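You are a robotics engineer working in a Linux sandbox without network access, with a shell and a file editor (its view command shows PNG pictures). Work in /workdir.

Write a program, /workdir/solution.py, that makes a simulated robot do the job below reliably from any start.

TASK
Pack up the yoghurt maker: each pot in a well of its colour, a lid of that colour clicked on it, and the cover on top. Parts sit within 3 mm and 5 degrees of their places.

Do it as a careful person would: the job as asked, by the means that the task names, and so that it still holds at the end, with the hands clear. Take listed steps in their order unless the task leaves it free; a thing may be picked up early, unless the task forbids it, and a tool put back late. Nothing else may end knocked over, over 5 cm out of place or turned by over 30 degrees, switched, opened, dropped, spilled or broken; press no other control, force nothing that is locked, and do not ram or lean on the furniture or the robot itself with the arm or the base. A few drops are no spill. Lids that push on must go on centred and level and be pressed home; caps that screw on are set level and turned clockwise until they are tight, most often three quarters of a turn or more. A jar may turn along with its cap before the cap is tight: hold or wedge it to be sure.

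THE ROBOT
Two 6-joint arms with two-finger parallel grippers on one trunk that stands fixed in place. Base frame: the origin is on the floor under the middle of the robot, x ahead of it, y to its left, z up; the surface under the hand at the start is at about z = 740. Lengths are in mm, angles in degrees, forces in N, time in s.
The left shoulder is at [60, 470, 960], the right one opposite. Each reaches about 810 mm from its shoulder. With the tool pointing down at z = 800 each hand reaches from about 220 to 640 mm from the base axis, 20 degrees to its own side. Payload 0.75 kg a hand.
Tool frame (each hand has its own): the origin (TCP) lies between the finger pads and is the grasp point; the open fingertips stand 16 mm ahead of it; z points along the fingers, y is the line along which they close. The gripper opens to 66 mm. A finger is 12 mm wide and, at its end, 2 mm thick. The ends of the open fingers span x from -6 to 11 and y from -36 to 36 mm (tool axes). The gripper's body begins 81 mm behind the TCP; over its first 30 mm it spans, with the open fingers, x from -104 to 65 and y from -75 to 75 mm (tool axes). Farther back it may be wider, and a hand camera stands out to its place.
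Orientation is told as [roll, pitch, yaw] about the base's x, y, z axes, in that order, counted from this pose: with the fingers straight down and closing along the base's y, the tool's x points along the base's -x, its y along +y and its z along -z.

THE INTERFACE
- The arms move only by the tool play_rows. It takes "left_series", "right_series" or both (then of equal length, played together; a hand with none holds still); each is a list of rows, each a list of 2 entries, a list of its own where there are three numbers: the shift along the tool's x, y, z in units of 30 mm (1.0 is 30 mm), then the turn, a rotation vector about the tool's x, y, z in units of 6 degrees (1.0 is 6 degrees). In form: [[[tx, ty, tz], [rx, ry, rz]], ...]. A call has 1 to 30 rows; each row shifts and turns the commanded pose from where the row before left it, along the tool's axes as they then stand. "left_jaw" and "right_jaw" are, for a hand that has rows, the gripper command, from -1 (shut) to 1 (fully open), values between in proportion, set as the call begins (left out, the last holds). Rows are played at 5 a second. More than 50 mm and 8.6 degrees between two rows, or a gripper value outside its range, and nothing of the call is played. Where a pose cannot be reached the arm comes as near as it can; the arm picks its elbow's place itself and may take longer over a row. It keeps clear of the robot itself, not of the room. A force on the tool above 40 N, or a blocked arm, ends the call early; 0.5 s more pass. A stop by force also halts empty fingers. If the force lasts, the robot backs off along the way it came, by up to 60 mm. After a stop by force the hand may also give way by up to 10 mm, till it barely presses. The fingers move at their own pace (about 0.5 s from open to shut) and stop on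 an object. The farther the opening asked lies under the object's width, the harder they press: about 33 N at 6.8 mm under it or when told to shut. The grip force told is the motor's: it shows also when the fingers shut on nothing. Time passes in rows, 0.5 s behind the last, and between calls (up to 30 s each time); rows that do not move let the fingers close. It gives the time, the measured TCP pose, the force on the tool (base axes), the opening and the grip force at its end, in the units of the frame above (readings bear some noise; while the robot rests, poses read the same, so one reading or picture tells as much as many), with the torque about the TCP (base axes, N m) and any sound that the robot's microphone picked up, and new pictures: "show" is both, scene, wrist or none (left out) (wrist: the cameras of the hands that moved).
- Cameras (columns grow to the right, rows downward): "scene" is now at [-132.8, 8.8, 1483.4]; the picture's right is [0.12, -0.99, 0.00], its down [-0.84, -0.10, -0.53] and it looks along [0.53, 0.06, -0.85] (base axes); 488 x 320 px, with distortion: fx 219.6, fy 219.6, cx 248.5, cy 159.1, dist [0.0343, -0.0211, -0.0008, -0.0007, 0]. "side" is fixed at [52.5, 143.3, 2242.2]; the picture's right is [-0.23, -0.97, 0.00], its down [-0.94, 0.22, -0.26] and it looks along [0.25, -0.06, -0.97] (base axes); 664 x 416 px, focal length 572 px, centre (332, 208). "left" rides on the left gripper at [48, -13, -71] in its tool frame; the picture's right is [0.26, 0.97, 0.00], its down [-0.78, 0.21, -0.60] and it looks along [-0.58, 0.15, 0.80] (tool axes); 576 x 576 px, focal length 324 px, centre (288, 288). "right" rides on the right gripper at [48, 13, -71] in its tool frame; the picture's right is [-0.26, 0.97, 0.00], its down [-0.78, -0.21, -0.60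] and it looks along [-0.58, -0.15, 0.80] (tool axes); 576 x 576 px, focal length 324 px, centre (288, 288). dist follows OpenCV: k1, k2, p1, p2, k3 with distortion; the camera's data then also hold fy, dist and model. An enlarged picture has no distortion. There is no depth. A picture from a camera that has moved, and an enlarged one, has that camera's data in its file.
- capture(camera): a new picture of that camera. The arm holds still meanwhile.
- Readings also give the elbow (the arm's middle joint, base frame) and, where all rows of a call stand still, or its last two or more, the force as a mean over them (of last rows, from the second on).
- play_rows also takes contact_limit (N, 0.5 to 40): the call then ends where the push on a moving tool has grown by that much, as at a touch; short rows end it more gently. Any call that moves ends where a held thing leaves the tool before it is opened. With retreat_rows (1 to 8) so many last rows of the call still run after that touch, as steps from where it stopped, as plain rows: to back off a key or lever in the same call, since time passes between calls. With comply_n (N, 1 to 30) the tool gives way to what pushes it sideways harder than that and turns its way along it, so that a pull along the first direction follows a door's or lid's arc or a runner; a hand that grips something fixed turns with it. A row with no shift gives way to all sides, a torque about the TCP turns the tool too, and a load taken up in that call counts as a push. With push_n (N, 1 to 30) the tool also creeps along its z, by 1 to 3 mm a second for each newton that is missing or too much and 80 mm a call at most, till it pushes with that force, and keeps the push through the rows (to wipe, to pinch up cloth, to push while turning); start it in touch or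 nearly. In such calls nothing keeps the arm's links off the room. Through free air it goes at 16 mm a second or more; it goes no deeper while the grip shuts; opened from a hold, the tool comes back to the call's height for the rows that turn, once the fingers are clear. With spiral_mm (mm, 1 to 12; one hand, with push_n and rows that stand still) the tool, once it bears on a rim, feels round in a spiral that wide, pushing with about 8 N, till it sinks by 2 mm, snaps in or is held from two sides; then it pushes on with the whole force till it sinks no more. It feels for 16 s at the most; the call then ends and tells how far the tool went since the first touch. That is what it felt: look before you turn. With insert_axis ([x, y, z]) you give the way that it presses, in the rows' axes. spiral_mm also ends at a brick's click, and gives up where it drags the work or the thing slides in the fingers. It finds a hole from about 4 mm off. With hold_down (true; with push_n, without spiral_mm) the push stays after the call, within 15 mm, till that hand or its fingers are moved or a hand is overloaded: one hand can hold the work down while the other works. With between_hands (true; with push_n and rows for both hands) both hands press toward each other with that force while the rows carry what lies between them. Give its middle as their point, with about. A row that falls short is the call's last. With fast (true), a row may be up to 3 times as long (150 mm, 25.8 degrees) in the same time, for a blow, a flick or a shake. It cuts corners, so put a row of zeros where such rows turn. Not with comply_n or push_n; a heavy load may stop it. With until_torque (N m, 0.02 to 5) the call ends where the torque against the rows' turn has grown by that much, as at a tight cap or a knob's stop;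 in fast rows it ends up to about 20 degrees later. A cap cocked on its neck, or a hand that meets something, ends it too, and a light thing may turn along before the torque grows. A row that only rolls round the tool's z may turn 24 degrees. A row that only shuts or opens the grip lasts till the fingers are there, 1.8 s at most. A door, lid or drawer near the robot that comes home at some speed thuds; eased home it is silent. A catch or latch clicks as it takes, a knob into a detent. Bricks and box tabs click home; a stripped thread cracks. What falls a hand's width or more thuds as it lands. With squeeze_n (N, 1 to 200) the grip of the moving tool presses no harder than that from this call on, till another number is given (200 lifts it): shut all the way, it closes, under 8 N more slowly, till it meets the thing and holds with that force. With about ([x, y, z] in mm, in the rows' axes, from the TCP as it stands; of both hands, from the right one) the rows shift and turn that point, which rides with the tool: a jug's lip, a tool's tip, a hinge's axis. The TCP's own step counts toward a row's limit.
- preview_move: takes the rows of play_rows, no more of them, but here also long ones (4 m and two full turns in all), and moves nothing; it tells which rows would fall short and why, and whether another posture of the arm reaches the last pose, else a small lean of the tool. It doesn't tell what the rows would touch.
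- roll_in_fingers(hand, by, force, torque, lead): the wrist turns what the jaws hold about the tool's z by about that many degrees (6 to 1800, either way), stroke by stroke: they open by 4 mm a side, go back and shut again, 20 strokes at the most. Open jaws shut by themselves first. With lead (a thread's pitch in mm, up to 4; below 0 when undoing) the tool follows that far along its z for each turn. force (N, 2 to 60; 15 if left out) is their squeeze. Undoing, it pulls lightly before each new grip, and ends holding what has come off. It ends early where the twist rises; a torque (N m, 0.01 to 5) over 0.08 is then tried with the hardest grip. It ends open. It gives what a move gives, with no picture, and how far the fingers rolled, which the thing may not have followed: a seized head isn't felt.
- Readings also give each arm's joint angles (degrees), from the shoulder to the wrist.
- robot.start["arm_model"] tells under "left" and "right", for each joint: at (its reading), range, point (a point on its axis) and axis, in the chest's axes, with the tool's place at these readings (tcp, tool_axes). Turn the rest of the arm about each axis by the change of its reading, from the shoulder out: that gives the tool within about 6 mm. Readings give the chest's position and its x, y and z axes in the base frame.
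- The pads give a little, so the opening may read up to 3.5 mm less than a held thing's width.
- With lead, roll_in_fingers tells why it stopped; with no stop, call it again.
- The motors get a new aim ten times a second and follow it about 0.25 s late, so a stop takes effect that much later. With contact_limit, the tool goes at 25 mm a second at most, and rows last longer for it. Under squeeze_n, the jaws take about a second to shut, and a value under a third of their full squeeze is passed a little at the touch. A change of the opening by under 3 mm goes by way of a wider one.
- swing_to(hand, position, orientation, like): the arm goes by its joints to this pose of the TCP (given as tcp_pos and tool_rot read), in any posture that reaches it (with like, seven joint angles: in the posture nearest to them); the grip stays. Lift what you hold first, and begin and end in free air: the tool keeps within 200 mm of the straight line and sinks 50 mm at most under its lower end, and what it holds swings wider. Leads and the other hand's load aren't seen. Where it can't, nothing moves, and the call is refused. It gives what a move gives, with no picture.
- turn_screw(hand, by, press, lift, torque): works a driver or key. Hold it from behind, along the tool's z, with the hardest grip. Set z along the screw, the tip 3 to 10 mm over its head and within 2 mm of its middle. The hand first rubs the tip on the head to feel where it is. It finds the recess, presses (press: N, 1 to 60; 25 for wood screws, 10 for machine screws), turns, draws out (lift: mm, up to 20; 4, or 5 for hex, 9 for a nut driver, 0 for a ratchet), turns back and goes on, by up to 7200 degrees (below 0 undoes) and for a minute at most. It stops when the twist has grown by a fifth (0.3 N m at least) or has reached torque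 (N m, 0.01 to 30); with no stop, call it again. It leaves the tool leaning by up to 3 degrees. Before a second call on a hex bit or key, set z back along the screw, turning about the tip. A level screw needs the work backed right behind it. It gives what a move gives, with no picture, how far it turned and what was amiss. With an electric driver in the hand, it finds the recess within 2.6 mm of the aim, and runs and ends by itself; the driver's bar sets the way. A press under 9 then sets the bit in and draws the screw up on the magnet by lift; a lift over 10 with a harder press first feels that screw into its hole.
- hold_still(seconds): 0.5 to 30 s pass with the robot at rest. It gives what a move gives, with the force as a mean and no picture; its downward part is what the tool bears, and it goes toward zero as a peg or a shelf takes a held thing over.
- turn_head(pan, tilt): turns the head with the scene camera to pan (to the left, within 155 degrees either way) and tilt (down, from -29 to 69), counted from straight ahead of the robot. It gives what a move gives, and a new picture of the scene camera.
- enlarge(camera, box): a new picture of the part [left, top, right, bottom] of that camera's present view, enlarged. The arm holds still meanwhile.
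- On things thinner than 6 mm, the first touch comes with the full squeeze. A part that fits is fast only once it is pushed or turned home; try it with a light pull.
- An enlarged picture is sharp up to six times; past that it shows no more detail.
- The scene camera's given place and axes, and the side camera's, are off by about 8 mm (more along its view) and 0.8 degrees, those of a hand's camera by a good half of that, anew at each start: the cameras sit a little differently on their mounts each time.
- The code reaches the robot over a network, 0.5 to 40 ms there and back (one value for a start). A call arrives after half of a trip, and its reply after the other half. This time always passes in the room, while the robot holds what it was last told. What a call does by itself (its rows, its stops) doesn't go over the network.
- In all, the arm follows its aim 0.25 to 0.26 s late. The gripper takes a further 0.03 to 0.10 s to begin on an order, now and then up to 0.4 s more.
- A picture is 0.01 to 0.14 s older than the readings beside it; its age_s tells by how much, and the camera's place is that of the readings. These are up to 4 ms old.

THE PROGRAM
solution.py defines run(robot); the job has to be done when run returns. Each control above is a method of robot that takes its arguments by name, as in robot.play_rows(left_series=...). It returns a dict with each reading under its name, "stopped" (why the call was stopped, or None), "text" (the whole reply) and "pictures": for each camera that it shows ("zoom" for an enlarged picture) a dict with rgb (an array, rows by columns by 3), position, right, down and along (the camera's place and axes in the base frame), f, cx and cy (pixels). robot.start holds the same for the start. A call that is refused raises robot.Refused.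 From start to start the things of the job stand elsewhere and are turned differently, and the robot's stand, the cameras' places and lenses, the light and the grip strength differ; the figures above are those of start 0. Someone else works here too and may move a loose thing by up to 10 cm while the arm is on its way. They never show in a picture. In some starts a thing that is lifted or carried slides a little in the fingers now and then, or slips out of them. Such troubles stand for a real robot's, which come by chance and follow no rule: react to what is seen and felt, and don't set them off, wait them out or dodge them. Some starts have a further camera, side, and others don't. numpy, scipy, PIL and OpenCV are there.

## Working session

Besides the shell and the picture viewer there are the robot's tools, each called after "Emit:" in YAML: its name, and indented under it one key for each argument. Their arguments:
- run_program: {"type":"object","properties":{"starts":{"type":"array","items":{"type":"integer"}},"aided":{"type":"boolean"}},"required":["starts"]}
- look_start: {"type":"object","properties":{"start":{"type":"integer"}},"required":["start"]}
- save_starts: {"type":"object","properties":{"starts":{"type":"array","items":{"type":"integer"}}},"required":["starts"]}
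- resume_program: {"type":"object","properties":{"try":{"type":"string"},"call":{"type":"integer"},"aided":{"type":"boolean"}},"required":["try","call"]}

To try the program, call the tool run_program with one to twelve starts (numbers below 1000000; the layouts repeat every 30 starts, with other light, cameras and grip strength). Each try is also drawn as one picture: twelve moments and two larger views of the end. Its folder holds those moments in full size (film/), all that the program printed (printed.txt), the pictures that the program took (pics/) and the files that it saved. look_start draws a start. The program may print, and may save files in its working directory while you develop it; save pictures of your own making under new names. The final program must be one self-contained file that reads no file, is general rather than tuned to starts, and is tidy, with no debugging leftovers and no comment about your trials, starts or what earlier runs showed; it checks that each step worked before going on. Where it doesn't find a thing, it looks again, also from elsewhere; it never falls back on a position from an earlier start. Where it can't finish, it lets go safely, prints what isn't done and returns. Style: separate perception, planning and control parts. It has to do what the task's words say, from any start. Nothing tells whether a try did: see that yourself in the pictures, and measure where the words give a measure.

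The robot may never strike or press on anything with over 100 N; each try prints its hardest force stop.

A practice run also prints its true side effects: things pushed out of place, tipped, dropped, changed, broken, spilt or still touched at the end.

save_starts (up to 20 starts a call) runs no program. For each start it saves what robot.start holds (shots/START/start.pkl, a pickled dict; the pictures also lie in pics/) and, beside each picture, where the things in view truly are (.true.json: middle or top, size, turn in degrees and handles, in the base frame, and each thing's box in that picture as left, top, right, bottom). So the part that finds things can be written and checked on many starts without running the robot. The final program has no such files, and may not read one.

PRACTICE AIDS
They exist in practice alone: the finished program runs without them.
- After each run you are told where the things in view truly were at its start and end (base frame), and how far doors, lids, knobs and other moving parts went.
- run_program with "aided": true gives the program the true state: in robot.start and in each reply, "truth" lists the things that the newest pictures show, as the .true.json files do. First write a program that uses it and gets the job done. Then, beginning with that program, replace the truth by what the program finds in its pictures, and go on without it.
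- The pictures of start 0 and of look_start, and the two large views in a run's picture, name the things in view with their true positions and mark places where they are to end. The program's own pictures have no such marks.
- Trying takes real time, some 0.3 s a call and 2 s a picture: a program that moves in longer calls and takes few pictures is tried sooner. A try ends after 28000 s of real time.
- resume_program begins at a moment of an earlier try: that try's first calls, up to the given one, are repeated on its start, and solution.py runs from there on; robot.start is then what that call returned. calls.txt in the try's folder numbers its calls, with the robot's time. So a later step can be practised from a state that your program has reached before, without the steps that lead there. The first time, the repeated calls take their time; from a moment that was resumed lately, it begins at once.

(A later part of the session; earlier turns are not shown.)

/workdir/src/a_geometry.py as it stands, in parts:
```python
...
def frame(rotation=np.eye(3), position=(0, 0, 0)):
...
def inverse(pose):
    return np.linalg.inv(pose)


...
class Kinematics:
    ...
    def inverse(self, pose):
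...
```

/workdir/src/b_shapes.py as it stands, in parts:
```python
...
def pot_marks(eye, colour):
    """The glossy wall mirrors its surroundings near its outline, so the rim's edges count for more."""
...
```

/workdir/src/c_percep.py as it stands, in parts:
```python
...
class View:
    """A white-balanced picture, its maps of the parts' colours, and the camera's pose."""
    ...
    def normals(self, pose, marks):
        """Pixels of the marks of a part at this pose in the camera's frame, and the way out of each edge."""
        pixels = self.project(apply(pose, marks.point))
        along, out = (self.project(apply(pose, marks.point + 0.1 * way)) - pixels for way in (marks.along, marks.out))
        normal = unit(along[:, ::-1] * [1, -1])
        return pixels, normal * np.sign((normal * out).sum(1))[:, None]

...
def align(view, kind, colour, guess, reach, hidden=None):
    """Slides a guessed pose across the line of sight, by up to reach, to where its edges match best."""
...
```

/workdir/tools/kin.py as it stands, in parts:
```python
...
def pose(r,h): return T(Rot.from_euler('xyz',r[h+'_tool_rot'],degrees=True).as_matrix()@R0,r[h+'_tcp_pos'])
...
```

```bash
cd /workdir; ls; cat env.sh; cat src/a_geometry.py
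```

```text
env.sh
exp1.py
exp2.py
exp3.py
pics
runs
shots
solution.py
src
start0
tools
views
export OMP_NUM_THREADS=1 OPENBLAS_NUM_THREADS=1 MALLOC_TRIM_THRESHOLD_=1000000000 MALLOC_MMAP_THRESHOLD_=1000000000
"""Packs up the yoghurt maker: pots into wells of their colour, lids clicked on, cover on top.

Parts: geometry, perception, calibration, planning, control, and the job that ties them together.
Lengths are in mm. Poses are 4x4 matrices. Joint angles and planning angles are in degrees.
"""
from collections import namedtuple
from dataclasses import dataclass

import cv2
import numpy as np
from scipy.optimize import least_squares
from scipy.spatial.transform import Rotation

# ======================================================================================
# Geometry
# ======================================================================================

UP = np.array([0.0, 0.0, 1.0])
FINGERS_DOWN = np.diag([-1.0, 1.0, -1.0])


def rot(axis, degrees):
    """Rotation matrix, or a stack of them, about axis 0, 1 or 2."""
    angle = np.radians(np.asarray(degrees, float))
    i, j = (axis + 1) % 3, (axis + 2) % 3
    matrix = np.zeros(angle.shape + (3, 3))
    matrix[..., axis, axis] = 1
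    matrix[..., i, i] = matrix[..., j, j] = np.cos(angle)
    matrix[..., j, i] = np.sin(angle)
    matrix[..., i, j] = -np.sin(angle)
    return matrix


def frame(rotation=np.eye(3), position=(0, 0, 0)):
    rotation, position = np.asarray(rotation, float), np.asarray(position, float)
    pose = np.zeros(np.broadcast_shapes(rotation.shape[:-2], position.shape[:-1]) + (4, 4))
    pose[..., :3, :3] = rotation
    pose[..., :3, 3] = position
    pose[..., 3, 3] = 1
    return pose


def inverse(pose):
    return np.linalg.inv(pose)


def apply(pose, points):
    """Points (n x 3) carried by a pose or by a stack of poses."""
    points = np.asarray(points, float)
    shift = pose[..., :3, 3] if points.ndim == 1 else pose[..., None, :3, 3]
    return points @ np.swapaxes(pose[..., :3, :3], -1, -2) + shift


def shifted(pose, shift):
    return frame(pose[..., :3, :3], pose[..., :3, 3] + shift)


def twist_to_pose(twist):
    """A twist is a rotation vector in degrees followed by a shift."""
    return frame(cv2.Rodrigues(np.radians(twist[:3]))[0], twist[3:])


def pose_to_twist(pose):
    return np.r_[Rotation.from_matrix(pose[:3, :3]).as_rotvec(degrees=True), pose[:3, 3]]


def norm(vectors):
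    return np.linalg.norm(vectors, axis=-1)


def unit(vectors):
    return vectors / (norm(vectors)[..., None] + 1e-12)


def angle_between(a, b):
    return float(np.degrees(np.arccos(np.clip(unit(a) @ unit(b), -1, 1))))


def turn_onto(a, b):
    """The least rotation that takes direction a to direction b."""
    return cv2.Rodrigues(unit(np.cross(a, b)) * np.radians(angle_between(a, b)))[0]


def heading_of(vector):
    return np.degrees(np.arctan2(vector[..., 1], vector[..., 0]))


def spokes(count):
    angle = np.linspace(0, 2 * np.pi, count, endpoint=False)
    return np.c_[np.cos(angle), np.sin(angle), np.zeros(count)]


class Kinematics:
    """Closed-form kinematics of one arm, with its dimensions taken from the robot's own model."""

    def __init__(self, start, side):
        model = start["arm_model"][side]
        point = np.array(model["point"])
        upper_arm = point[3] - point[1]
        self.sign = np.sign(model["axis"][0][2])
        self.shoulder = point[1] + np.round(start["chest position"])
        self.upper = norm(upper_arm)
        self.fore = norm(point[5] - point[3])
        self.hand = norm(model["tcp"] - point[5])
        ahead = upper_arm @ rot(2, self.sign * model["at"][0])[:, 0]
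        self.crank = np.degrees(np.arctan2(ahead, upper_arm[2])) - model["at"][1]
        self.limits = np.delete(np.array(model["range"]), 2, axis=0)

    def forward(self, q):
        q = np.moveaxis(np.asarray(q, float), -1, 0)
        waist = rot(2, self.sign * q[0])
        forearm = waist @ rot(1, q[1] + q[2])
        tool = forearm @ rot(2, self.sign * q[3]) @ rot(1, q[4]) @ rot(2, self.sign * q[5])
        elbow = self.shoulder + (waist @ rot(1, q[1] + self.crank))[..., 2] * self.upper
        return frame(tool, elbow + forearm[..., 2] * self.fore + tool[..., 2] * self.hand)

    def wrist(self, pose):
        """The wrist's centre, counted from the shoulder."""
        return pose[..., :3, 3] - pose[..., :3, 2] * self.hand - self.shoulder

    def inverse(self, pose):
        wrist = self.wrist(pose)
        cosine = (norm(wrist) ** 2 - self.upper ** 2 - self.fore ** 2) / (2 * self.upper * self.fore)
        bend = np.arccos(np.clip(cosine, -1, 1))
        lean = (np.arctan2(norm(wrist[..., :2]), wrist[..., 2])
                - np.arctan2(self.fore * np.sin(bend), self.upper + self.fore * np.cos(bend)))
        waist, lean, bend = heading_of(wrist), np.degrees(lean), np.degrees(bend)
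        rest = np.swapaxes(rot(2, waist) @ rot(1, lean + bend), -1, -2) @ pose[..., :3, :3]
        return np.stack([self.sign * waist, lean - self.crank, bend + self.crank,
                         self.sign * heading_of(rest[..., 2]),
                         np.degrees(np.arccos(np.clip(rest[..., 2, 2], -1, 1))),
                         self.sign * heading_of(rest[..., 2, :] * [-1, 1, 1])], axis=-1)

    def bearing(self, point):
        return heading_of(np.asarray(point)[..., :2] - self.shoulder[:2])
```

```bash
cd /workdir; cat src/b_shapes.py src/c_percep.py
```

```text
# ======================================================================================
# The parts' shapes. Each part's frame stands in the middle of its underside, z up.
# ======================================================================================

COLOURS = ("red", "yellow", "blue")
RED, YELLOW, BLUE = range(3)
TABLE_Z, BOARD_THICKNESS = 740.0, 8.0

POT_RADIUS, POT_HEIGHT, POT_SHOULDER = 27.0, 69.0, 60.0
NECK_RADIUS, MOUTH_RADIUS, NECK_CHAMFER = 24.0, 20.0, 1.5
NECK_FOOT, WALL_TRUST = 60.0, 0.02
LID_RADIUS, LID_HEIGHT, LID_ROUNDING = 28.5, 14.5, 0.8
BASE_SIZE = np.array([244.0, 186.0, 54.0])
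DECK_Z, RING_Z, WELL_FLOOR_Z = 44.0, 45.6, 18.3
RING_RADIUS, WELL_RADIUS = 33.0, 28.45
WELLS = np.array([[70.0, 39, 0], [0, 39, 0], [-70, 39, 0], [70, -39, 0], [0, -39, 0], [-70, -39, 0]])
WELL_COLOURS = (YELLOW, RED, BLUE, BLUE, YELLOW, RED)
COVER_SIZE = np.array([234.0, 176.0, 68.0])
HANDLE_SIZE, HANDLE_ROUNDING = np.array([48.0, 14.0, 16.0]), 2.0

# Points on edges between a part's colour and something else: where each lies, the way the edge
# runs, the way that leads out of the colour, the colour, and how far the edge is trusted.
Marks = namedtuple("Marks", "point along out colour trust")


def join(many):
    return Marks(*(np.concatenate(field) for field in zip(*many)))


def choose(marks, which):
    return Marks(*(field[which] for field in marks))


def circle_marks(radius, z, colour, count=72):
    radial = spokes(count)
    return Marks(radial * radius + z * UP, np.cross(UP, radial), radial, np.full(count, colour), np.ones(count))


def outline_marks(profile, eye, colour):
    """Outline of a convex turned solid; the profile lists (radius, z) from the bottom up."""
    profile = np.array(profile, float)
    step = np.diff(profile, axis=0)
    normals = np.vstack([[0, -1], unit(step[:, ::-1] * [1, -1]), [0, 1]])
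    found = []
    for k, (radius, z) in enumerate(profile):
        ring = circle_marks(radius, z, colour)
        below, above = (ring.out * n[0] + n[1] * UP for n in normals[k:k + 2])
        sight = eye - ring.point
        on_outline = ((below * sight).sum(1) > 0) != ((above * sight).sum(1) > 0)
        found.append(choose(ring._replace(out=below + above), on_outline))
        if k < len(step) and step[k, 0] == 0 and norm(eye[:2]) > radius:
            heights = np.arange(z + 1, z + step[k, 1], 2.5)
            for side in (-1, 1):
                out = rot(2, heading_of(eye) + side * np.degrees(np.arccos(radius / norm(eye[:2]))))[:, 0]
                ones = np.ones((len(heights), 1))
                found.append(Marks(out * radius + heights[:, None] * UP, ones * UP, ones * out,
                                   np.full(len(heights), colour), ones[:, 0]))
    return join(found)


def radius_at(z, eye, points):
    """How far from the axis the lines of sight through these points cross the height z."""
    drop = points[:, 2:] - eye[2]
    return norm((eye + (points - eye) * (z - eye[2]) / np.where(abs(drop) < 1e-6, 1e-6, drop))[:, :2])


def hole_marks(radius, bottom, top, eye, colour):
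    """Outline of what shows through a round hole."""
    rims = [(circle_marks(radius, z, colour), other) for z, other in ((top, bottom), (bottom, top))]
    return join([choose(rim, radius_at(other, eye, rim.point) < radius - 0.3) for rim, other in rims])


def reverse(marks):
    return marks._replace(out=-marks.out)


def behind_cylinder(points, eye, radius, bottom, top):
    """Whether a cylinder about the z axis hides these points from the eye."""
    ray = points - eye
    rise = np.where(abs(ray[:, 2]) < 1e-6, 1e-6, ray[:, 2])
    enter, leave = np.sort([(bottom - eye[2]) / rise, (top - eye[2]) / rise], axis=0)
    enter, leave = np.maximum(enter, 0), np.minimum(leave, 1)
    nearest = np.clip(-(ray[:, :2] @ eye[:2]) / ((ray[:, :2] ** 2).sum(1) + 1e-9), enter, leave)
    return (enter < leave) & (norm(eye[:2] + ray[:, :2] * nearest[:, None]) < radius)


def behind_box(points, eye, low, high):
    """Whether an upright box hides these points from the eye."""
    ray = points - eye
    ray = np.where(abs(ray) < 1e-6, 1e-6, ray)
    enter, leave = np.sort([(low - eye) / ray, (high - eye) / ray], axis=0)
    return np.maximum(enter.max(1), 0) < np.minimum(leave.min(1), 1)


def pot_marks(eye, colour):
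    """The glossy wall mirrors its surroundings near its outline, so the rim's edges count for more."""
    body = outline_marks([(POT_RADIUS, 0), (POT_RADIUS, POT_SHOULDER)], eye, colour)
    body = body._replace(trust=np.where(body.point[:, 2] < POT_SHOULDER, WALL_TRUST, 1.0))
    neck = outline_marks([(NECK_RADIUS, POT_SHOULDER), (NECK_RADIUS, POT_HEIGHT - NECK_CHAMFER),
                          (NECK_RADIUS - NECK_CHAMFER, POT_HEIGHT)], eye, colour)
    hidden = behind_cylinder(body.point, eye, NECK_RADIUS + 1, POT_SHOULDER, POT_HEIGHT)
    on_shoulder = radius_at(POT_SHOULDER, eye, neck.point) < POT_RADIUS - 1
    return join([choose(body, ~hidden), reverse(choose(neck, on_shoulder)),
                 hole_marks(MOUTH_RADIUS, NECK_FOOT, POT_HEIGHT, eye, colour)])


def lid_marks(eye, colour):
    arc = np.radians([0, 30, 60, 90])
    corner = np.c_[LID_RADIUS - LID_ROUNDING * (1 - np.cos(arc)), LID_HEIGHT - LID_ROUNDING * (1 - np.sin(arc))]
    return outline_marks([(LID_RADIUS, 0), *corner], eye, colour)


def base_marks(eye, _):
    found = []
    for well, colour in zip(WELLS, WELL_COLOURS):
        ring = join([outline_marks([(RING_RADIUS, DECK_Z), (RING_RADIUS, RING_Z)], eye - well, colour),
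                     reverse(hole_marks(WELL_RADIUS, WELL_FLOOR_Z, RING_Z, eye - well, colour))])
        found.append(ring._replace(point=ring.point + well))
    return join(found)


def cover_marks(eye, colour):
    """Outline of the cover's handle, a box with rounded edges."""
    middle = (COVER_SIZE[2] + HANDLE_SIZE[2] / 2) * UP
    half, axes, found = HANDLE_SIZE / 2 - HANDLE_ROUNDING, np.eye(3), []
    for k in range(3):
        run = np.linspace(-half[k], half[k], int(half[k]) + 2)[:, None] * axes[k]
        for a, b in ((s * axes[k - 1], t * axes[k - 2]) for s in (-1, 1) for t in (-1, 1)):
            core = middle + (a + b) * half
            sight = (eye - core) * (1 - axes[k])
            if (sight @ a > 0) != (sight @ b > 0):
                out = unit(np.cross(axes[k], sight))
                out, ones = out * np.sign(out @ (a + b)), np.ones((len(run), 1))
                found.append(Marks(core + run + out * HANDLE_ROUNDING, ones * axes[k], ones * out,
                                   np.full(len(run), colour), ones[:, 0]))
    return join(found)


MARKS = {"pot": pot_marks, "lid": lid_marks, "base": base_marks, "cover": cover_marks}
RADIUS = {"pot": POT_RADIUS, "lid": LID_RADIUS}
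HEIGHT = {"pot": POT_HEIGHT, "lid": LID_HEIGHT, "base": BASE_SIZE[2], "cover": COVER_SIZE[2] + HANDLE_SIZE[2]}


# ======================================================================================
# Perception
# ======================================================================================

HUES = np.array([[0.62, -0.21], [0.48, 0.115], [-0.52, 0.02]])

# A part's fitted pose, the weight matrix of that fit, the share of the edges in view that were
# found, and their number.
Sighting = namedtuple("Sighting", "pose weight support count")


def sample(image, pixels):
    flat = pixels.reshape(-1, pixels.shape[-2], 2).astype(np.float32)
    values = cv2.remap(image, flat, None, cv2.INTER_LINEAR, borderMode=cv2.BORDER_REPLICATE)
    return values.reshape(pixels.shape[:-1] + image.shape[2:])


def chroma(rgb, floor):
    total = rgb.sum(-1) + floor
    return (rgb[..., 0] - rgb[..., 2]) / total, (rgb[..., 1] - (rgb[..., 0] + rgb[..., 2]) / 2) / total


def told_pose(picture):
    axes = np.array([picture["right"], picture["down"], picture["along"]]).T
    return frame(Rotation.from_matrix(axes).as_matrix(), picture["position"])


class View:
    """A white-balanced picture, its maps of the parts' colours, and the camera's pose."""

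    def __init__(self, picture):
        rgb = picture["rgb"].astype(np.float32)
        self.focal = picture["f"]
        self.centre = np.array([picture["cx"], picture["cy"]]) - 0.5
        self.size = np.array(rgb.shape[1::-1])
        self.told = self.pose = told_pose(picture)
        self.image = rgb / self._white(rgb)
        smooth = cv2.GaussianBlur(self.image, (0, 0), 0.7)
        warm, green = chroma(smooth, 0.12)
        self.tints = []
        for hue in HUES:
            along, across = (warm * hue[0] + green * hue[1]), abs(green * hue[0] - warm * hue[1])
            along, across = along / norm(hue), across / norm(hue)
            strength = np.clip((along / norm(hue) - 0.15) / 0.5, 0, 1)
            self.tints.append((strength * np.clip((0.3 * along + 0.02 - across) / 0.04, 0, 1)).astype(np.float32))
        self.dark = (smooth.max(2) < 0.2).astype(np.float32)

    @staticmethod
    def _white(rgb):
        pixels = rgb[::3, ::3].reshape(-1, 3)
        warm, green = chroma(pixels, 1)
        grey = pixels[(abs(warm - 0.03) < 0.2) & (abs(green) < 0.035) & (pixels.sum(1) > 90)]
        if len(grey) < 0.01 * len(pixels):
            return np.float32(np.percentile(pixels, 95) + 1)
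        return np.median(grey[grey.sum(1) >= np.median(grey.sum(1))], axis=0)

    def project(self, points):
        """Pixels of points given in the camera's frame."""
        return points[..., :2] / np.maximum(points[..., 2:], 1e-3) * self.focal + self.centre

    def holds(self, pixels, margin=4):
        return ((pixels > margin) & (pixels < self.size - 1 - margin)).all(-1)

    def normals(self, pose, marks):
        """Pixels of the marks of a part at this pose in the camera's frame, and the way out of each edge."""
        pixels = self.project(apply(pose, marks.point))
        along, out = (self.project(apply(pose, marks.point + 0.1 * way)) - pixels for way in (marks.along, marks.out))
        normal = unit(along[:, ::-1] * [1, -1])
        return pixels, normal * np.sign((normal * out).sum(1))[:, None]

    def edges(self, pixels, normals, maps, which, reach):
        """Seeks along each normal where maps[which] falls; gives the places and which were found."""
        steps = np.arange(-reach - 4, reach + 4.01, 0.5)
        lines = pixels[:, None] + normals[:, None] * steps[:, None]
        level = np.zeros(lines.shape[:2], np.float32)
        for k in np.unique(which):
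            level[which == k] = sample(maps[k], lines[which == k])
        fall = (level[:, 4:-12] - level[:, 12:-4] + level[:, 6:-10] - level[:, 10:-6]) / 2
        best = np.argmax(fall * np.exp(-0.5 * (steps[8:-8] / (1.2 * reach)) ** 2), axis=1)
        offset, span = steps[8:-8][best], np.arange(-2.5, 2.51, 0.5)
        for _ in range(2):
            rgb = sample(self.image, pixels[:, None] + normals[:, None] * (offset[:, None] + span)[..., None])
            inside, outside = rgb[:, :2].mean(1, keepdims=True), rgb[:, -2:].mean(1, keepdims=True)
            contrast = inside - outside
            share = np.clip(((rgb - outside) * contrast).sum(2) / ((contrast ** 2).sum(2) + 1e-6), 0, 1)
            offset = offset + np.clip((share[:, 1:] + share[:, :-1]).sum(1) / 4 - 2.5, -1.5, 1.5)
        found = pixels + normals * offset[:, None]
        return found, (fall[np.arange(len(best)), best] > 0.33) & self.holds(found)


def fit(view, kind, colour, guess, spread, reach, hidden=None):
    """Fits a part's edges to a view, from a guessed pose in the world.

    spread is the guess's uncertainty as a twist in the part's frame, reach how far to seek (mm),
    and hidden(points, eye) tells which points of the world other things hide.
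    """
    start = pose = inverse(view.pose) @ guess
    about_top = np.eye(6)
    about_top[3, 1], about_top[4, 0] = np.radians([HEIGHT[kind], -HEIGHT[kind]])
    prior = about_top.T @ np.diag(1 / np.asarray(spread, float) ** 2) @ about_top
    scale = view.focal / max(apply(pose, HEIGHT[kind] / 2 * UP)[2], 40)
    reach, last = max(reach * scale, 4), False
    while not last:
        last, reach = reach <= 3, max(round(reach), 3)
        marks = MARKS[kind](inverse(pose)[:3, 3], colour)
        pixels, normals = view.normals(pose, marks)
        shows = view.holds(pixels) & (apply(pose, marks.point)[:, 2] > 20)
        if hidden:
            shows &= ~hidden(apply(view.pose @ pose, marks.point), view.pose[:3, 3])
        if shows.sum() < 12:
            return None
        marks, pixels, normals = choose(marks, shows), pixels[shows], normals[shows]
        edges, found = view.edges(pixels, normals, view.tints, marks.colour, reach)
        clear = sample(view.dark, np.where(found[:, None], edges, pixels) + 4 * normals) < 0.5
        points, sure, edges, normals = (field[found & clear] for field in (marks.point, marks.trust, edges, normals))
        if len(points) < 12:
            return None
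        noise = np.hypot(0.3, 0.1 * scale) * np.sqrt(max(1, len(points) / 25))
        for _ in range(5):
            seen = apply(pose, points)
            miss = ((view.project(seen) - edges) * normals).sum(1)
            slope = np.c_[normals, -(normals * seen[:, :2]).sum(1) / seen[:, 2]] * view.focal / seen[:, 2:]
            slope = slope @ pose[:3, :3]
            jacobian = np.c_[np.radians(np.cross(points, slope)), slope]
            trust = sure / (1 + (miss / (reach / 4)) ** 2) ** 2 / (noise * reach / 3) ** 2
            weight = jacobian.T @ (jacobian * trust[:, None])
            pull = jacobian.T @ (miss * trust) + prior @ pose_to_twist(inverse(start) @ pose)
            pose = pose @ twist_to_pose(-np.linalg.solve(weight + prior, pull))
        reach *= 0.62
    count = int((abs(miss) < max(1.0, 0.5 * scale) / sure ** 0.25).sum())
    return Sighting(view.pose @ pose, weight, count / clear.sum(), count)


def align(view, kind, colour, guess, reach, hidden=None):
    """Slides a guessed pose across the line of sight, by up to reach, to where its edges match best."""
    pose = inverse(view.pose) @ guess
    top = apply(pose, HEIGHT[kind] * UP)
    if top[2] < 30:
        return None
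    marks = MARKS[kind](inverse(pose)[:3, 3], colour)
    pixels, normals = view.normals(pose, marks)
    shows = apply(pose, marks.point)[:, 2] > 20
    if hidden:
        shows &= ~hidden(apply(guess, marks.point), view.pose[:3, 3])
    if not shows.any():
        return None
    shows = np.flatnonzero(shows)[::1 + shows.sum() // 150]
    scale = view.focal / top[2]
    band = max(1.5, 1.3 * scale)
    steps = np.arange(-reach * scale, reach * scale + band / 2, band * 0.7)
    shifts = np.stack(np.meshgrid(steps, steps), axis=-1).reshape(-1, 1, 2)
    score = -0.03 * len(shows) * (norm(shifts[:, 0]) / (reach * scale)) ** 2
    for k in np.unique(marks.colour[shows]):
        some = shows[marks.colour[shows] == k]
        inside, outside = (sample(view.tints[k], shifts + pixels[some] + way * band * normals[some]) for way in (-1, 1))
        score += ((inside - outside) * view.holds(shifts + pixels[some], 0)).sum(1)
    return view.pose @ shifted(pose, np.r_[shifts[score.argmax(), 0] / scale, 0])
```

```bash
cd /workdir; cat tools/kin.py tools/cal_fing.py tools/reach.py tools/m.py tools/cal_parts.py
```

```text
import numpy as np, pickle
from scipy.spatial.transform import Rotation as Rot
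R0=np.diag([-1.,1,-1])
def Rx(a): c,s=np.cos(a),np.sin(a); return np.array([[1,0,0],[0,c,-s],[0,s,c]])
def Ry(a): c,s=np.cos(a),np.sin(a); return np.array([[c,0,s],[0,1,0],[-s,0,c]])
def Rz(a): c,s=np.cos(a),np.sin(a); return np.array([[c,-s,0],[s,c,0],[0,0,1]])
def T(R,p): M=np.eye(4); M[:3,:3]=R; M[:3,3]=p; return M
def rv(R): return Rot.from_matrix(R).as_rotvec()
def ex(v): return Rot.from_rotvec(v).as_matrix()
def pose(r,h): return T(Rot.from_euler('xyz',r[h+'_tool_rot'],degrees=True).as_matrix()@R0,r[h+'_tcp_pos'])
SG={'left':-1,'right':1}
L1=np.hypot(59.55,300);A1=np.arctan2(59.55,300);L2=300;L3=199.75
def fk(q,h):
    s=SG[h]; q=np.radians(q); S=np.array([60,-s*470,960.])
    A=Rz(s*q[0]); E=S+A@Ry(q[1]+A1)@[0,0,L1]; B=A@Ry(q[1]+q[2]); W=E+B@[0,0,L2]
    R=B@Rz(s*q[3])@Ry(q[4])@Rz(s*q[5]); return T(R,W+R[:,2]*L3)
def ik(M,h):
    s=SG[h]; W=M[:3,3]-M[:3,2]*L3-np.array([60,-s*470,960.])
    a=np.arctan2(W[1],W[0]); r=np.hypot(W[0],W[1]); D=np.linalg.norm(W)
    th=np.arccos(np.clip((D*D-L1*L1-L2*L2)/(2*L1*L2),-1,1))
    u=np.arctan2(r,W[2])-np.arctan2(L2*np.sin(th),L1+L2*np.cos(th))
    Q=(Rz(a)@Ry(u+th)).T@M[:3,:3]
    return np.degrees([s*a,u-A1,th+A1,s*np.arctan2(Q[1,2],Q[0,2]),np.arccos(np.clip(Q[2,2],-1,1)),s*np.arctan2(Q[2,1],-Q[2,0])])
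def joints(r,h): return np.delete(np.array(r[h+'_joint angles']),2)
def ori(head,pitch,roll=0): return Rz(np.radians(head))@Ry(-np.radians(pitch))@R0@Rz(np.radians(roll))
def radial(p,h): return np.degrees(np.arctan2(p[1]+SG[h]*470,p[0]-60))
def camT(p):
    R=np.array([p['right'],p['down'],p['along']]).T; u,_,vt=np.linalg.svd(R); return T(u@vt,p['position'])
class Arm:
    def __init__(s,robot,h,log): s.r=robot; s.h=h; s.last=robot.start; s.cmd=pose(robot.start,h); s.log=log
    def rows(s,path):
        out=[]
        for M in path:
            D=np.linalg.inv(s.cmd)@M; out.append([list(D[:3,3]/30),list(np.degrees(rv(D[:3,:3]))/6)]); s.cmd=M
        return out
    def play(s,path,tag='',jaw=None,**kw):
        rows=s.rows(path)
        for i in range(0,len(rows),30):
            k=dict(kw)
            if i+30<len(rows): k.pop('show',None)
            if jaw is not None: k[s.h+'_jaw']=jaw
            s.last=s.r.play_rows(**{s.h+'_series':rows[i:i+30]},**k)
            if s.last['stopped']: print('STOP',s.last['stopped'])
        s.log.append(dict(tag=tag,h=s.h,path=[M.copy() for M in path],cmd=s.cmd.copy(),r=s.last)); return s.last
    def line(s,M,step=40,hold=0,**kw):
        A=s.cmd; v=rv(A[:3,:3].T@M[:3,:3]); n=max(1,int(np.ceil(max(np.linalg.norm(M[:3,3]-A[:3,3])/step,np.degrees(np.linalg.norm(v))/8))))
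        return s.play([T(A[:3,:3]@ex(v*k/n),A[:3,3]+(M[:3,3]-A[:3,3])*k/n) for k in range(1,n+1)]+[M]*hold,**kw)
    def jline(s,q,hold=0,**kw):
        q0=ik(s.cmd,s.h); n=1
        while True:
            P=[fk(q0+(np.array(q)-q0)*k/n,s.h) for k in range(n+1)]
            if all(np.linalg.norm(a[:3,3]-b[:3,3])<40 and np.linalg.norm(rv(a[:3,:3].T@b[:3,:3]))<np.radians(8.3) for a,b in zip(P,P[1:])): break
            n+=1
        return s.play(P[1:]+[P[-1]]*hold,**kw)
def jac(q,h):
    M=fk(q,h); J=np.zeros((6,6))
    for i in range(6):
        d=np.zeros(6); d[i]=.01; N=fk(q+d,h); J[:3,i]=(N[:3,3]-M[:3,3])/.01; J[3:,i]=np.degrees(rv(N[:3,:3]@M[:3,:3].T))/.01
    return J
def tau(r,h):
    J=jac(joints(r,h),h); return J[:3].T@np.array(r[h+'_wrist_force'])*180/np.pi/1000+J[3:].T@np.array(r[h+'_torque'])
import sys; sys.path.insert(0,'tools')
from vis import *
from scipy.optimize import least_squares
np.set_printoptions(precision=2,suppress=True,linewidth=200)
def lines(v,h):
    # returns points on 6 lines, found in the (mirrored for right) image
    L=v.img.max(2); 
    if h=='right': L=L[:,::-1]
    L=np.ascontiguousarray(L); LL=np.log(cv2.GaussianBlur(L,(0,0),.8)+.05)
    segs=[((165,195),(20,204)),((175,199),(175,219)),((165,240),(60,440)),((412,256),(540,330)),((398,254),(390,272)),((392,295),(440,500))]
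    nrm=[(0,-1),(1,0),(1,.5),(.5,-1),(-1,-.4),(-1,.2)]
    out=[]
    for f in range(2):
        best=None; S=[]
        for k in range(3*f,3*f+3):
            a,b=np.array(segs[k],float); P=a+(b-a)*np.linspace(0,1,30)[:,None]; t=(b-a)/np.linalg.norm(b-a); n=np.array([t[1],-t[0]]); n*=np.sign(n@nrm[k]); S.append((P,n))
        sh=np.array([(x,y) for x in range(-36,37,2) for y in range(-36,37,2)],float)
        sc=sum((samp(LL,sh[:,None]+P[None,:12 if i!=1 else 30]+4*n)-samp(LL,sh[:,None]+P[None,:12 if i!=1 else 30]-4*n)).mean(1) for i,(P,n) in enumerate(S)); d=sh[sc.argmax()]
        for P,n in S:
            P=P+d; s=np.arange(-14,14.1,.5); pr=samp(LL,P[:,None]+n*s[:,None]); i=(pr[:,4:]-pr[:,:-4]).argmax(1); at=s[2:-2][i]
            t=np.arange(-2.5,2.51,.5)
            for _ in range(2):
                q=samp(L,P[:,None]+n*(at[:,None]+t)[...,None]); a,b=q[:,:2].mean(1),q[:,-2:].mean(1); fr=np.clip((q-b[:,None])/(a-b-1e-6)[:,None],0,1); at=at+np.trapezoid(fr,t,axis=1)-2.5
            ok=(b>a*2)&(b>.2); out.append((P+n*at[:,None])[ok])
    return out
D=[]
for i in range(30):
    s=pickle.load(open(f'shots/{i}/start.pkl','rb'))
    for h in('left','right'):
        v=View(s['pictures'][h]); C=np.linalg.inv(pose(s,h))@v.pose
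        if h=='right': C=np.diag([1,-1,1,1])@C@np.diag([-1,1,1,1])
        D.append((lines(v,h),C,v.f,s[h+'_finger_gap'],i,h))
print(np.mean([d[1] for d in D],0).round(5).tolist(),np.std([d[1] for d in D],0),np.array([d[2] for d in D]),np.array([d[3] for d in D]).std())
def res(g,x,d):
    L,C,f,gap=d[:4]; M=np.linalg.inv(C@T(ex(np.radians(x[:3])),[0,0,0])+T(np.zeros((3,3)),x[3:])-np.diag([0,0,0,1])); R=[]
    y=gap/2
    mod=[((g[0],y+g[1],g[2]),(g[3],g[4],-1)),((0,y,g[2]),(1,0,g[9])),((g[5],y+g[8],g[2]),(g[6],g[7],-1))]
    for k,P in enumerate(L):
        a,t=np.array(mod[k%3]); sg=np.array([1,-1 if k<3 else 1,1]); n=np.cross(ap(M,a*sg),ap(M,(a+t)*sg)); n/=np.hypot(n[0],n[1])
        R.append(((P-287.5)@n[:2]+f*n[2])*(.5 if k%3==1 else 1))
    return np.r_[np.concatenate(R),x[:3]/.4*.5,x[3:]/2.5*.5]
g=np.array([6,2,16,.2,.4,-6,-.2,0,0,0.]); X=np.zeros((60,6))
from scipy.sparse import block_diag,hstack
sp=hstack([np.ones((sum(len(res(g,X[0],d)) for d in D),10)),block_diag([np.ones((len(res(g,X[0],d)),6)) for d in D])])
for fs in(5,1,.4):
    s=least_squares(lambda x:np.concatenate([res(x[:10],x[10+6*i:16+6*i],d) for i,d in enumerate(D)]),np.r_[g,X.ravel()],jac_sparsity=sp,loss='soft_l1' if fs>1 else 'cauchy',f_scale=fs,max_nfev=40,x_scale='jac'); g=s.x[:10]; X=s.x[10:].reshape(60,6)
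    print(g.round(3).tolist(),np.median(abs(s.fun)),X.mean(0),X.std(0))
for i in(26,58): print(D[i][4:],X[i])
print(np.array([np.median(abs(res(g,X[i],D[i]))) for i in range(60)]))
import json,glob,numpy as np
def things(i):
    th={}
    for f in glob.glob(f'shots/{i}/pics/*.true.json'):
        for t in json.load(open(f))['things']: th[(t['name'],tuple(t['centre']))]=t
    return list(th.values())
def pitch(p,z,s,D=592):
    r=np.hypot(p[0]-60,p[1]-s*470)
    for a in range(0,91):
        if np.hypot(r-200*np.sin(np.radians(a)),z+200*np.cos(np.radians(a))-960)<D: return a
    return 99
if __name__=='__main__':
  for i in range(30):
    T=things(i); b=[t for t in T if 'base' in t['name']][0]
    y=np.radians(b['yaw']); W=[np.array(b['centre'][:2])+u*np.array([np.cos(y),np.sin(y)])+v*np.array([-np.sin(y),np.cos(y)]) for u in(-70,0,70) for v in(-36,36)]
    f=lambda p,z:'%2d/%2d'%(pitch(p,z,1),pitch(p,z,-1))
    print(i,'W',' '.join(f(w,815) for w in W),'| P',' '.join(f(t['centre'],795) for t in T if t['name']=='yoghurt pot'),'| L',' '.join(f(t['centre'],755) for t in T if t['name']=='pot lid'),'| C',[f(t['centre'],830) for t in T if 'cover' in t['name']],f(b['centre'],870))
import sys,numpy as np,cv2
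# m.py out cols scale files...
out=sys.argv[1]; cols=int(sys.argv[2]); sc=float(sys.argv[3]); fs=sys.argv[4:]
ims=[]
for f in fs:
    im=cv2.imread(f)
    if sc!=1: im=cv2.resize(im,None,fx=sc,fy=sc,interpolation=cv2.INTER_AREA if sc<1 else cv2.INTER_CUBIC)
    cv2.putText(im,f.split('/')[-1][:-4],(3,14),0,0.45,(0,255,0),1)
    ims.append(im)
h=max(i.shape[0] for i in ims);w=max(i.shape[1] for i in ims)
rows=(len(ims)+cols-1)//cols
M=np.zeros((h*rows,w*cols,3),np.uint8)
for k,im in enumerate(ims): M[k//cols*h:k//cols*h+im.shape[0],k%cols*w:k%cols*w+im.shape[1]]=im
cv2.imwrite(out,M)
import pickle,glob
for f in ('a_geometry','b_shapes','c_percep'): exec(open(f'src/{f}.py').read())
np.set_printoptions(precision=2,suppress=True,linewidth=200)
log=pickle.load(open('runs/006_start29/log.pkl','rb'))
sets={'pot':(RED,frame(position=[460,-500,740]),range(0,12)),'lid':(BLUE,frame(position=[343,577,740]),range(19,27)),'cover':(BLUE,frame(rot(2,-90),[497,370,748]),range(12,19))}
PAR={'pot':['POT_SHOULDER','NECK_RADIUS','MOUTH_RADIUS','NECK_CHAMFER','NECK_FOOT'],'lid':['LID_HEIGHT','LID_ROUNDING'],'cover':['HANDLE_SIZE1','HANDLE_SIZE2','HANDLE_ROUNDING']}
G=globals()
def get(n): return G[n[:-1]][int(n[-1])] if n[-1].isdigit() else G[n]
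def put(n,x):
    if n[-1].isdigit(): G[n[:-1]][int(n[-1])]=x
    else: G[n]=x
def calib(kind,col,V,S,steps=(.5,.25,.25,.25,.1,.1,.1,.05,.05),spread=[9,9,9,20,20,20]):
    def cost():
        c=0
        for i,(v,s) in enumerate(zip(V,S)):
            s=fit(v,kind,col,s.pose,spread,1); S[i]=s; M=inverse(v.pose)@s.pose; m=MARKS[kind](inverse(M)[:3,3],col); px,n=v.normals(M,m); e,ok=v.edges(px,n,v.tints,m.colour,4)
            r=((px-e)*n).sum(1)[ok&(m.trust>.5)]; c+=np.log1p((r/(v.focal/700))**2).mean()
        return c/len(V)
    for step in steps:
        for n in PAR[kind]:
            x=get(n); cs=[]
            for d in(-step,0,step): put(n,max(x+d,.01)); cs.append(cost())
            put(n,max(.01,x+(np.argmin(cs)-1)*step))
    print(kind,{n:round(float(get(n)),2) for n in PAR[kind]},cost())
    for v,s in zip(V,S): print('  ',s.pose[:3,3],s.pose[:3,2]*57.3,'%.2f'%s.support,s.count,np.sqrt(np.diag(np.linalg.inv(s.weight+np.eye(6)*1e-4))))
if __name__=='__main__':
  for kind,(col,P,idx) in list(sets.items())[:2]:
    V=[View(list(log[i]['r']['pictures'].values())[0]) for i in idx]
    S=[fit(v,kind,col,align(v,kind,col,P,25),[4,4,8,20,20,10],2.5) for v in V]
    calib(kind,col,V,S)
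```

View /workdir/start0/pics/000_side.png

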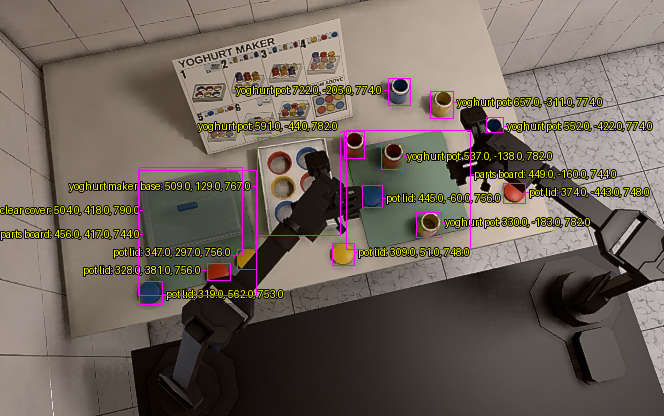

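```bash
cd /workdir; . ./env.sh; cat > tools/ov_pot.py <<'E'
import pickle,sys
for f in ('a_geometry','b_shapes','c_percep'): exec(open(f'src/{f}.py').read())
np.set_printoptions(precision=2,suppress=True,linewidth=200)
log=pickle.load(open('runs/006_start29/log.pkl','rb'))
P=frame(position=[460,-500,740]); ims=[]
for i in range(12):
    pic=list(log[i]['r']['pictures'].values())[0]; v=View(pic)
    s=fit(v,'pot',RED,align(v,'pot',RED,P,25),[4,4,8,20,20,10],2.5)
    M=inverse(v.pose)@s.pose; m=pot_marks(inverse(M)[:3,3],RED); px,n=v.normals(M,m)
    c=px.mean(0); w=max(np.ptp(px,axis=0))*.6; k=420/(2*w)
    A=np.array([[k,0,210-k*c[0]],[0,k,210-k*c[1]]]); im=cv2.warpAffine(pic['rgb'][...,::-1].copy(),A,(420,420),flags=cv2.INTER_CUBIC)
    for p in px: cv2.circle(im,tuple(np.round((p*k+A[:,2])*8).astype(int)),6,(0,255,0),-1,cv2.LINE_AA,3)
    cv2.putText(im,f'{i} {s.support:.2f} f{v.focal:.0f}',(3,14),0,.5,(255,255,0),1); ims.append(im)
    print(i,s.pose[:3,3],s.pose[:3,2]*57.3,inverse(M)[:3,3])
cv2.imwrite('views/ov.png',np.vstack([np.hstack(ims[k:k+4]) for k in (0,4,8)]))
E
python tools/ov_pot.py
```

```text
0 [ 470.05 -483.92  746.36] [-4.25 -2.49 57.09] [-62.14  28.91 275.27]
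1 [ 467.33 -489.94  746.6 ] [-4.1  -2.88 57.08] [-41.49  25.73 201.15]
2 [ 467.22 -490.74  746.35] [-3.97 -2.19 57.12] [-41.81  24.1  201.56]
3 [ 465.62 -497.13  746.32] [-0.73 -1.19 57.28] [ 15.53  49.59 174.4 ]
4 [ 462.78 -503.23  748.81] [ 0.14 -2.3  57.25] [ 10.63   1.18 196.23]
5 [ 466.29 -502.28  739.82] [-1.99 -1.81 57.24] [ 14.72  -1.13 204.83]
6 [ 461.34 -509.93  748.55] [-1.92 -1.64 57.24] [-111.56   -1.84  138.66]
7 [ 461.11 -509.94  748.88] [-2.18 -1.61 57.24] [-110.7     2.    138.84]
8 [ 452.14 -518.86  743.46] [ 0.02 -0.6  57.3 ] [-113.58    4.14  103.26]
9 [ 453.04 -518.83  743.18] [-0.16 -0.61 57.3 ] [-114.23   -1.16  103.89]
10 [ 464.68 -486.59  747.46] [-2.93 -5.08 57.  ] [-44.62 -31.42 226.8 ]
11 [ 469.55 -483.32  746.51] [-3.85 -3.48 57.06] [-65.64  28.19 269.35]
```

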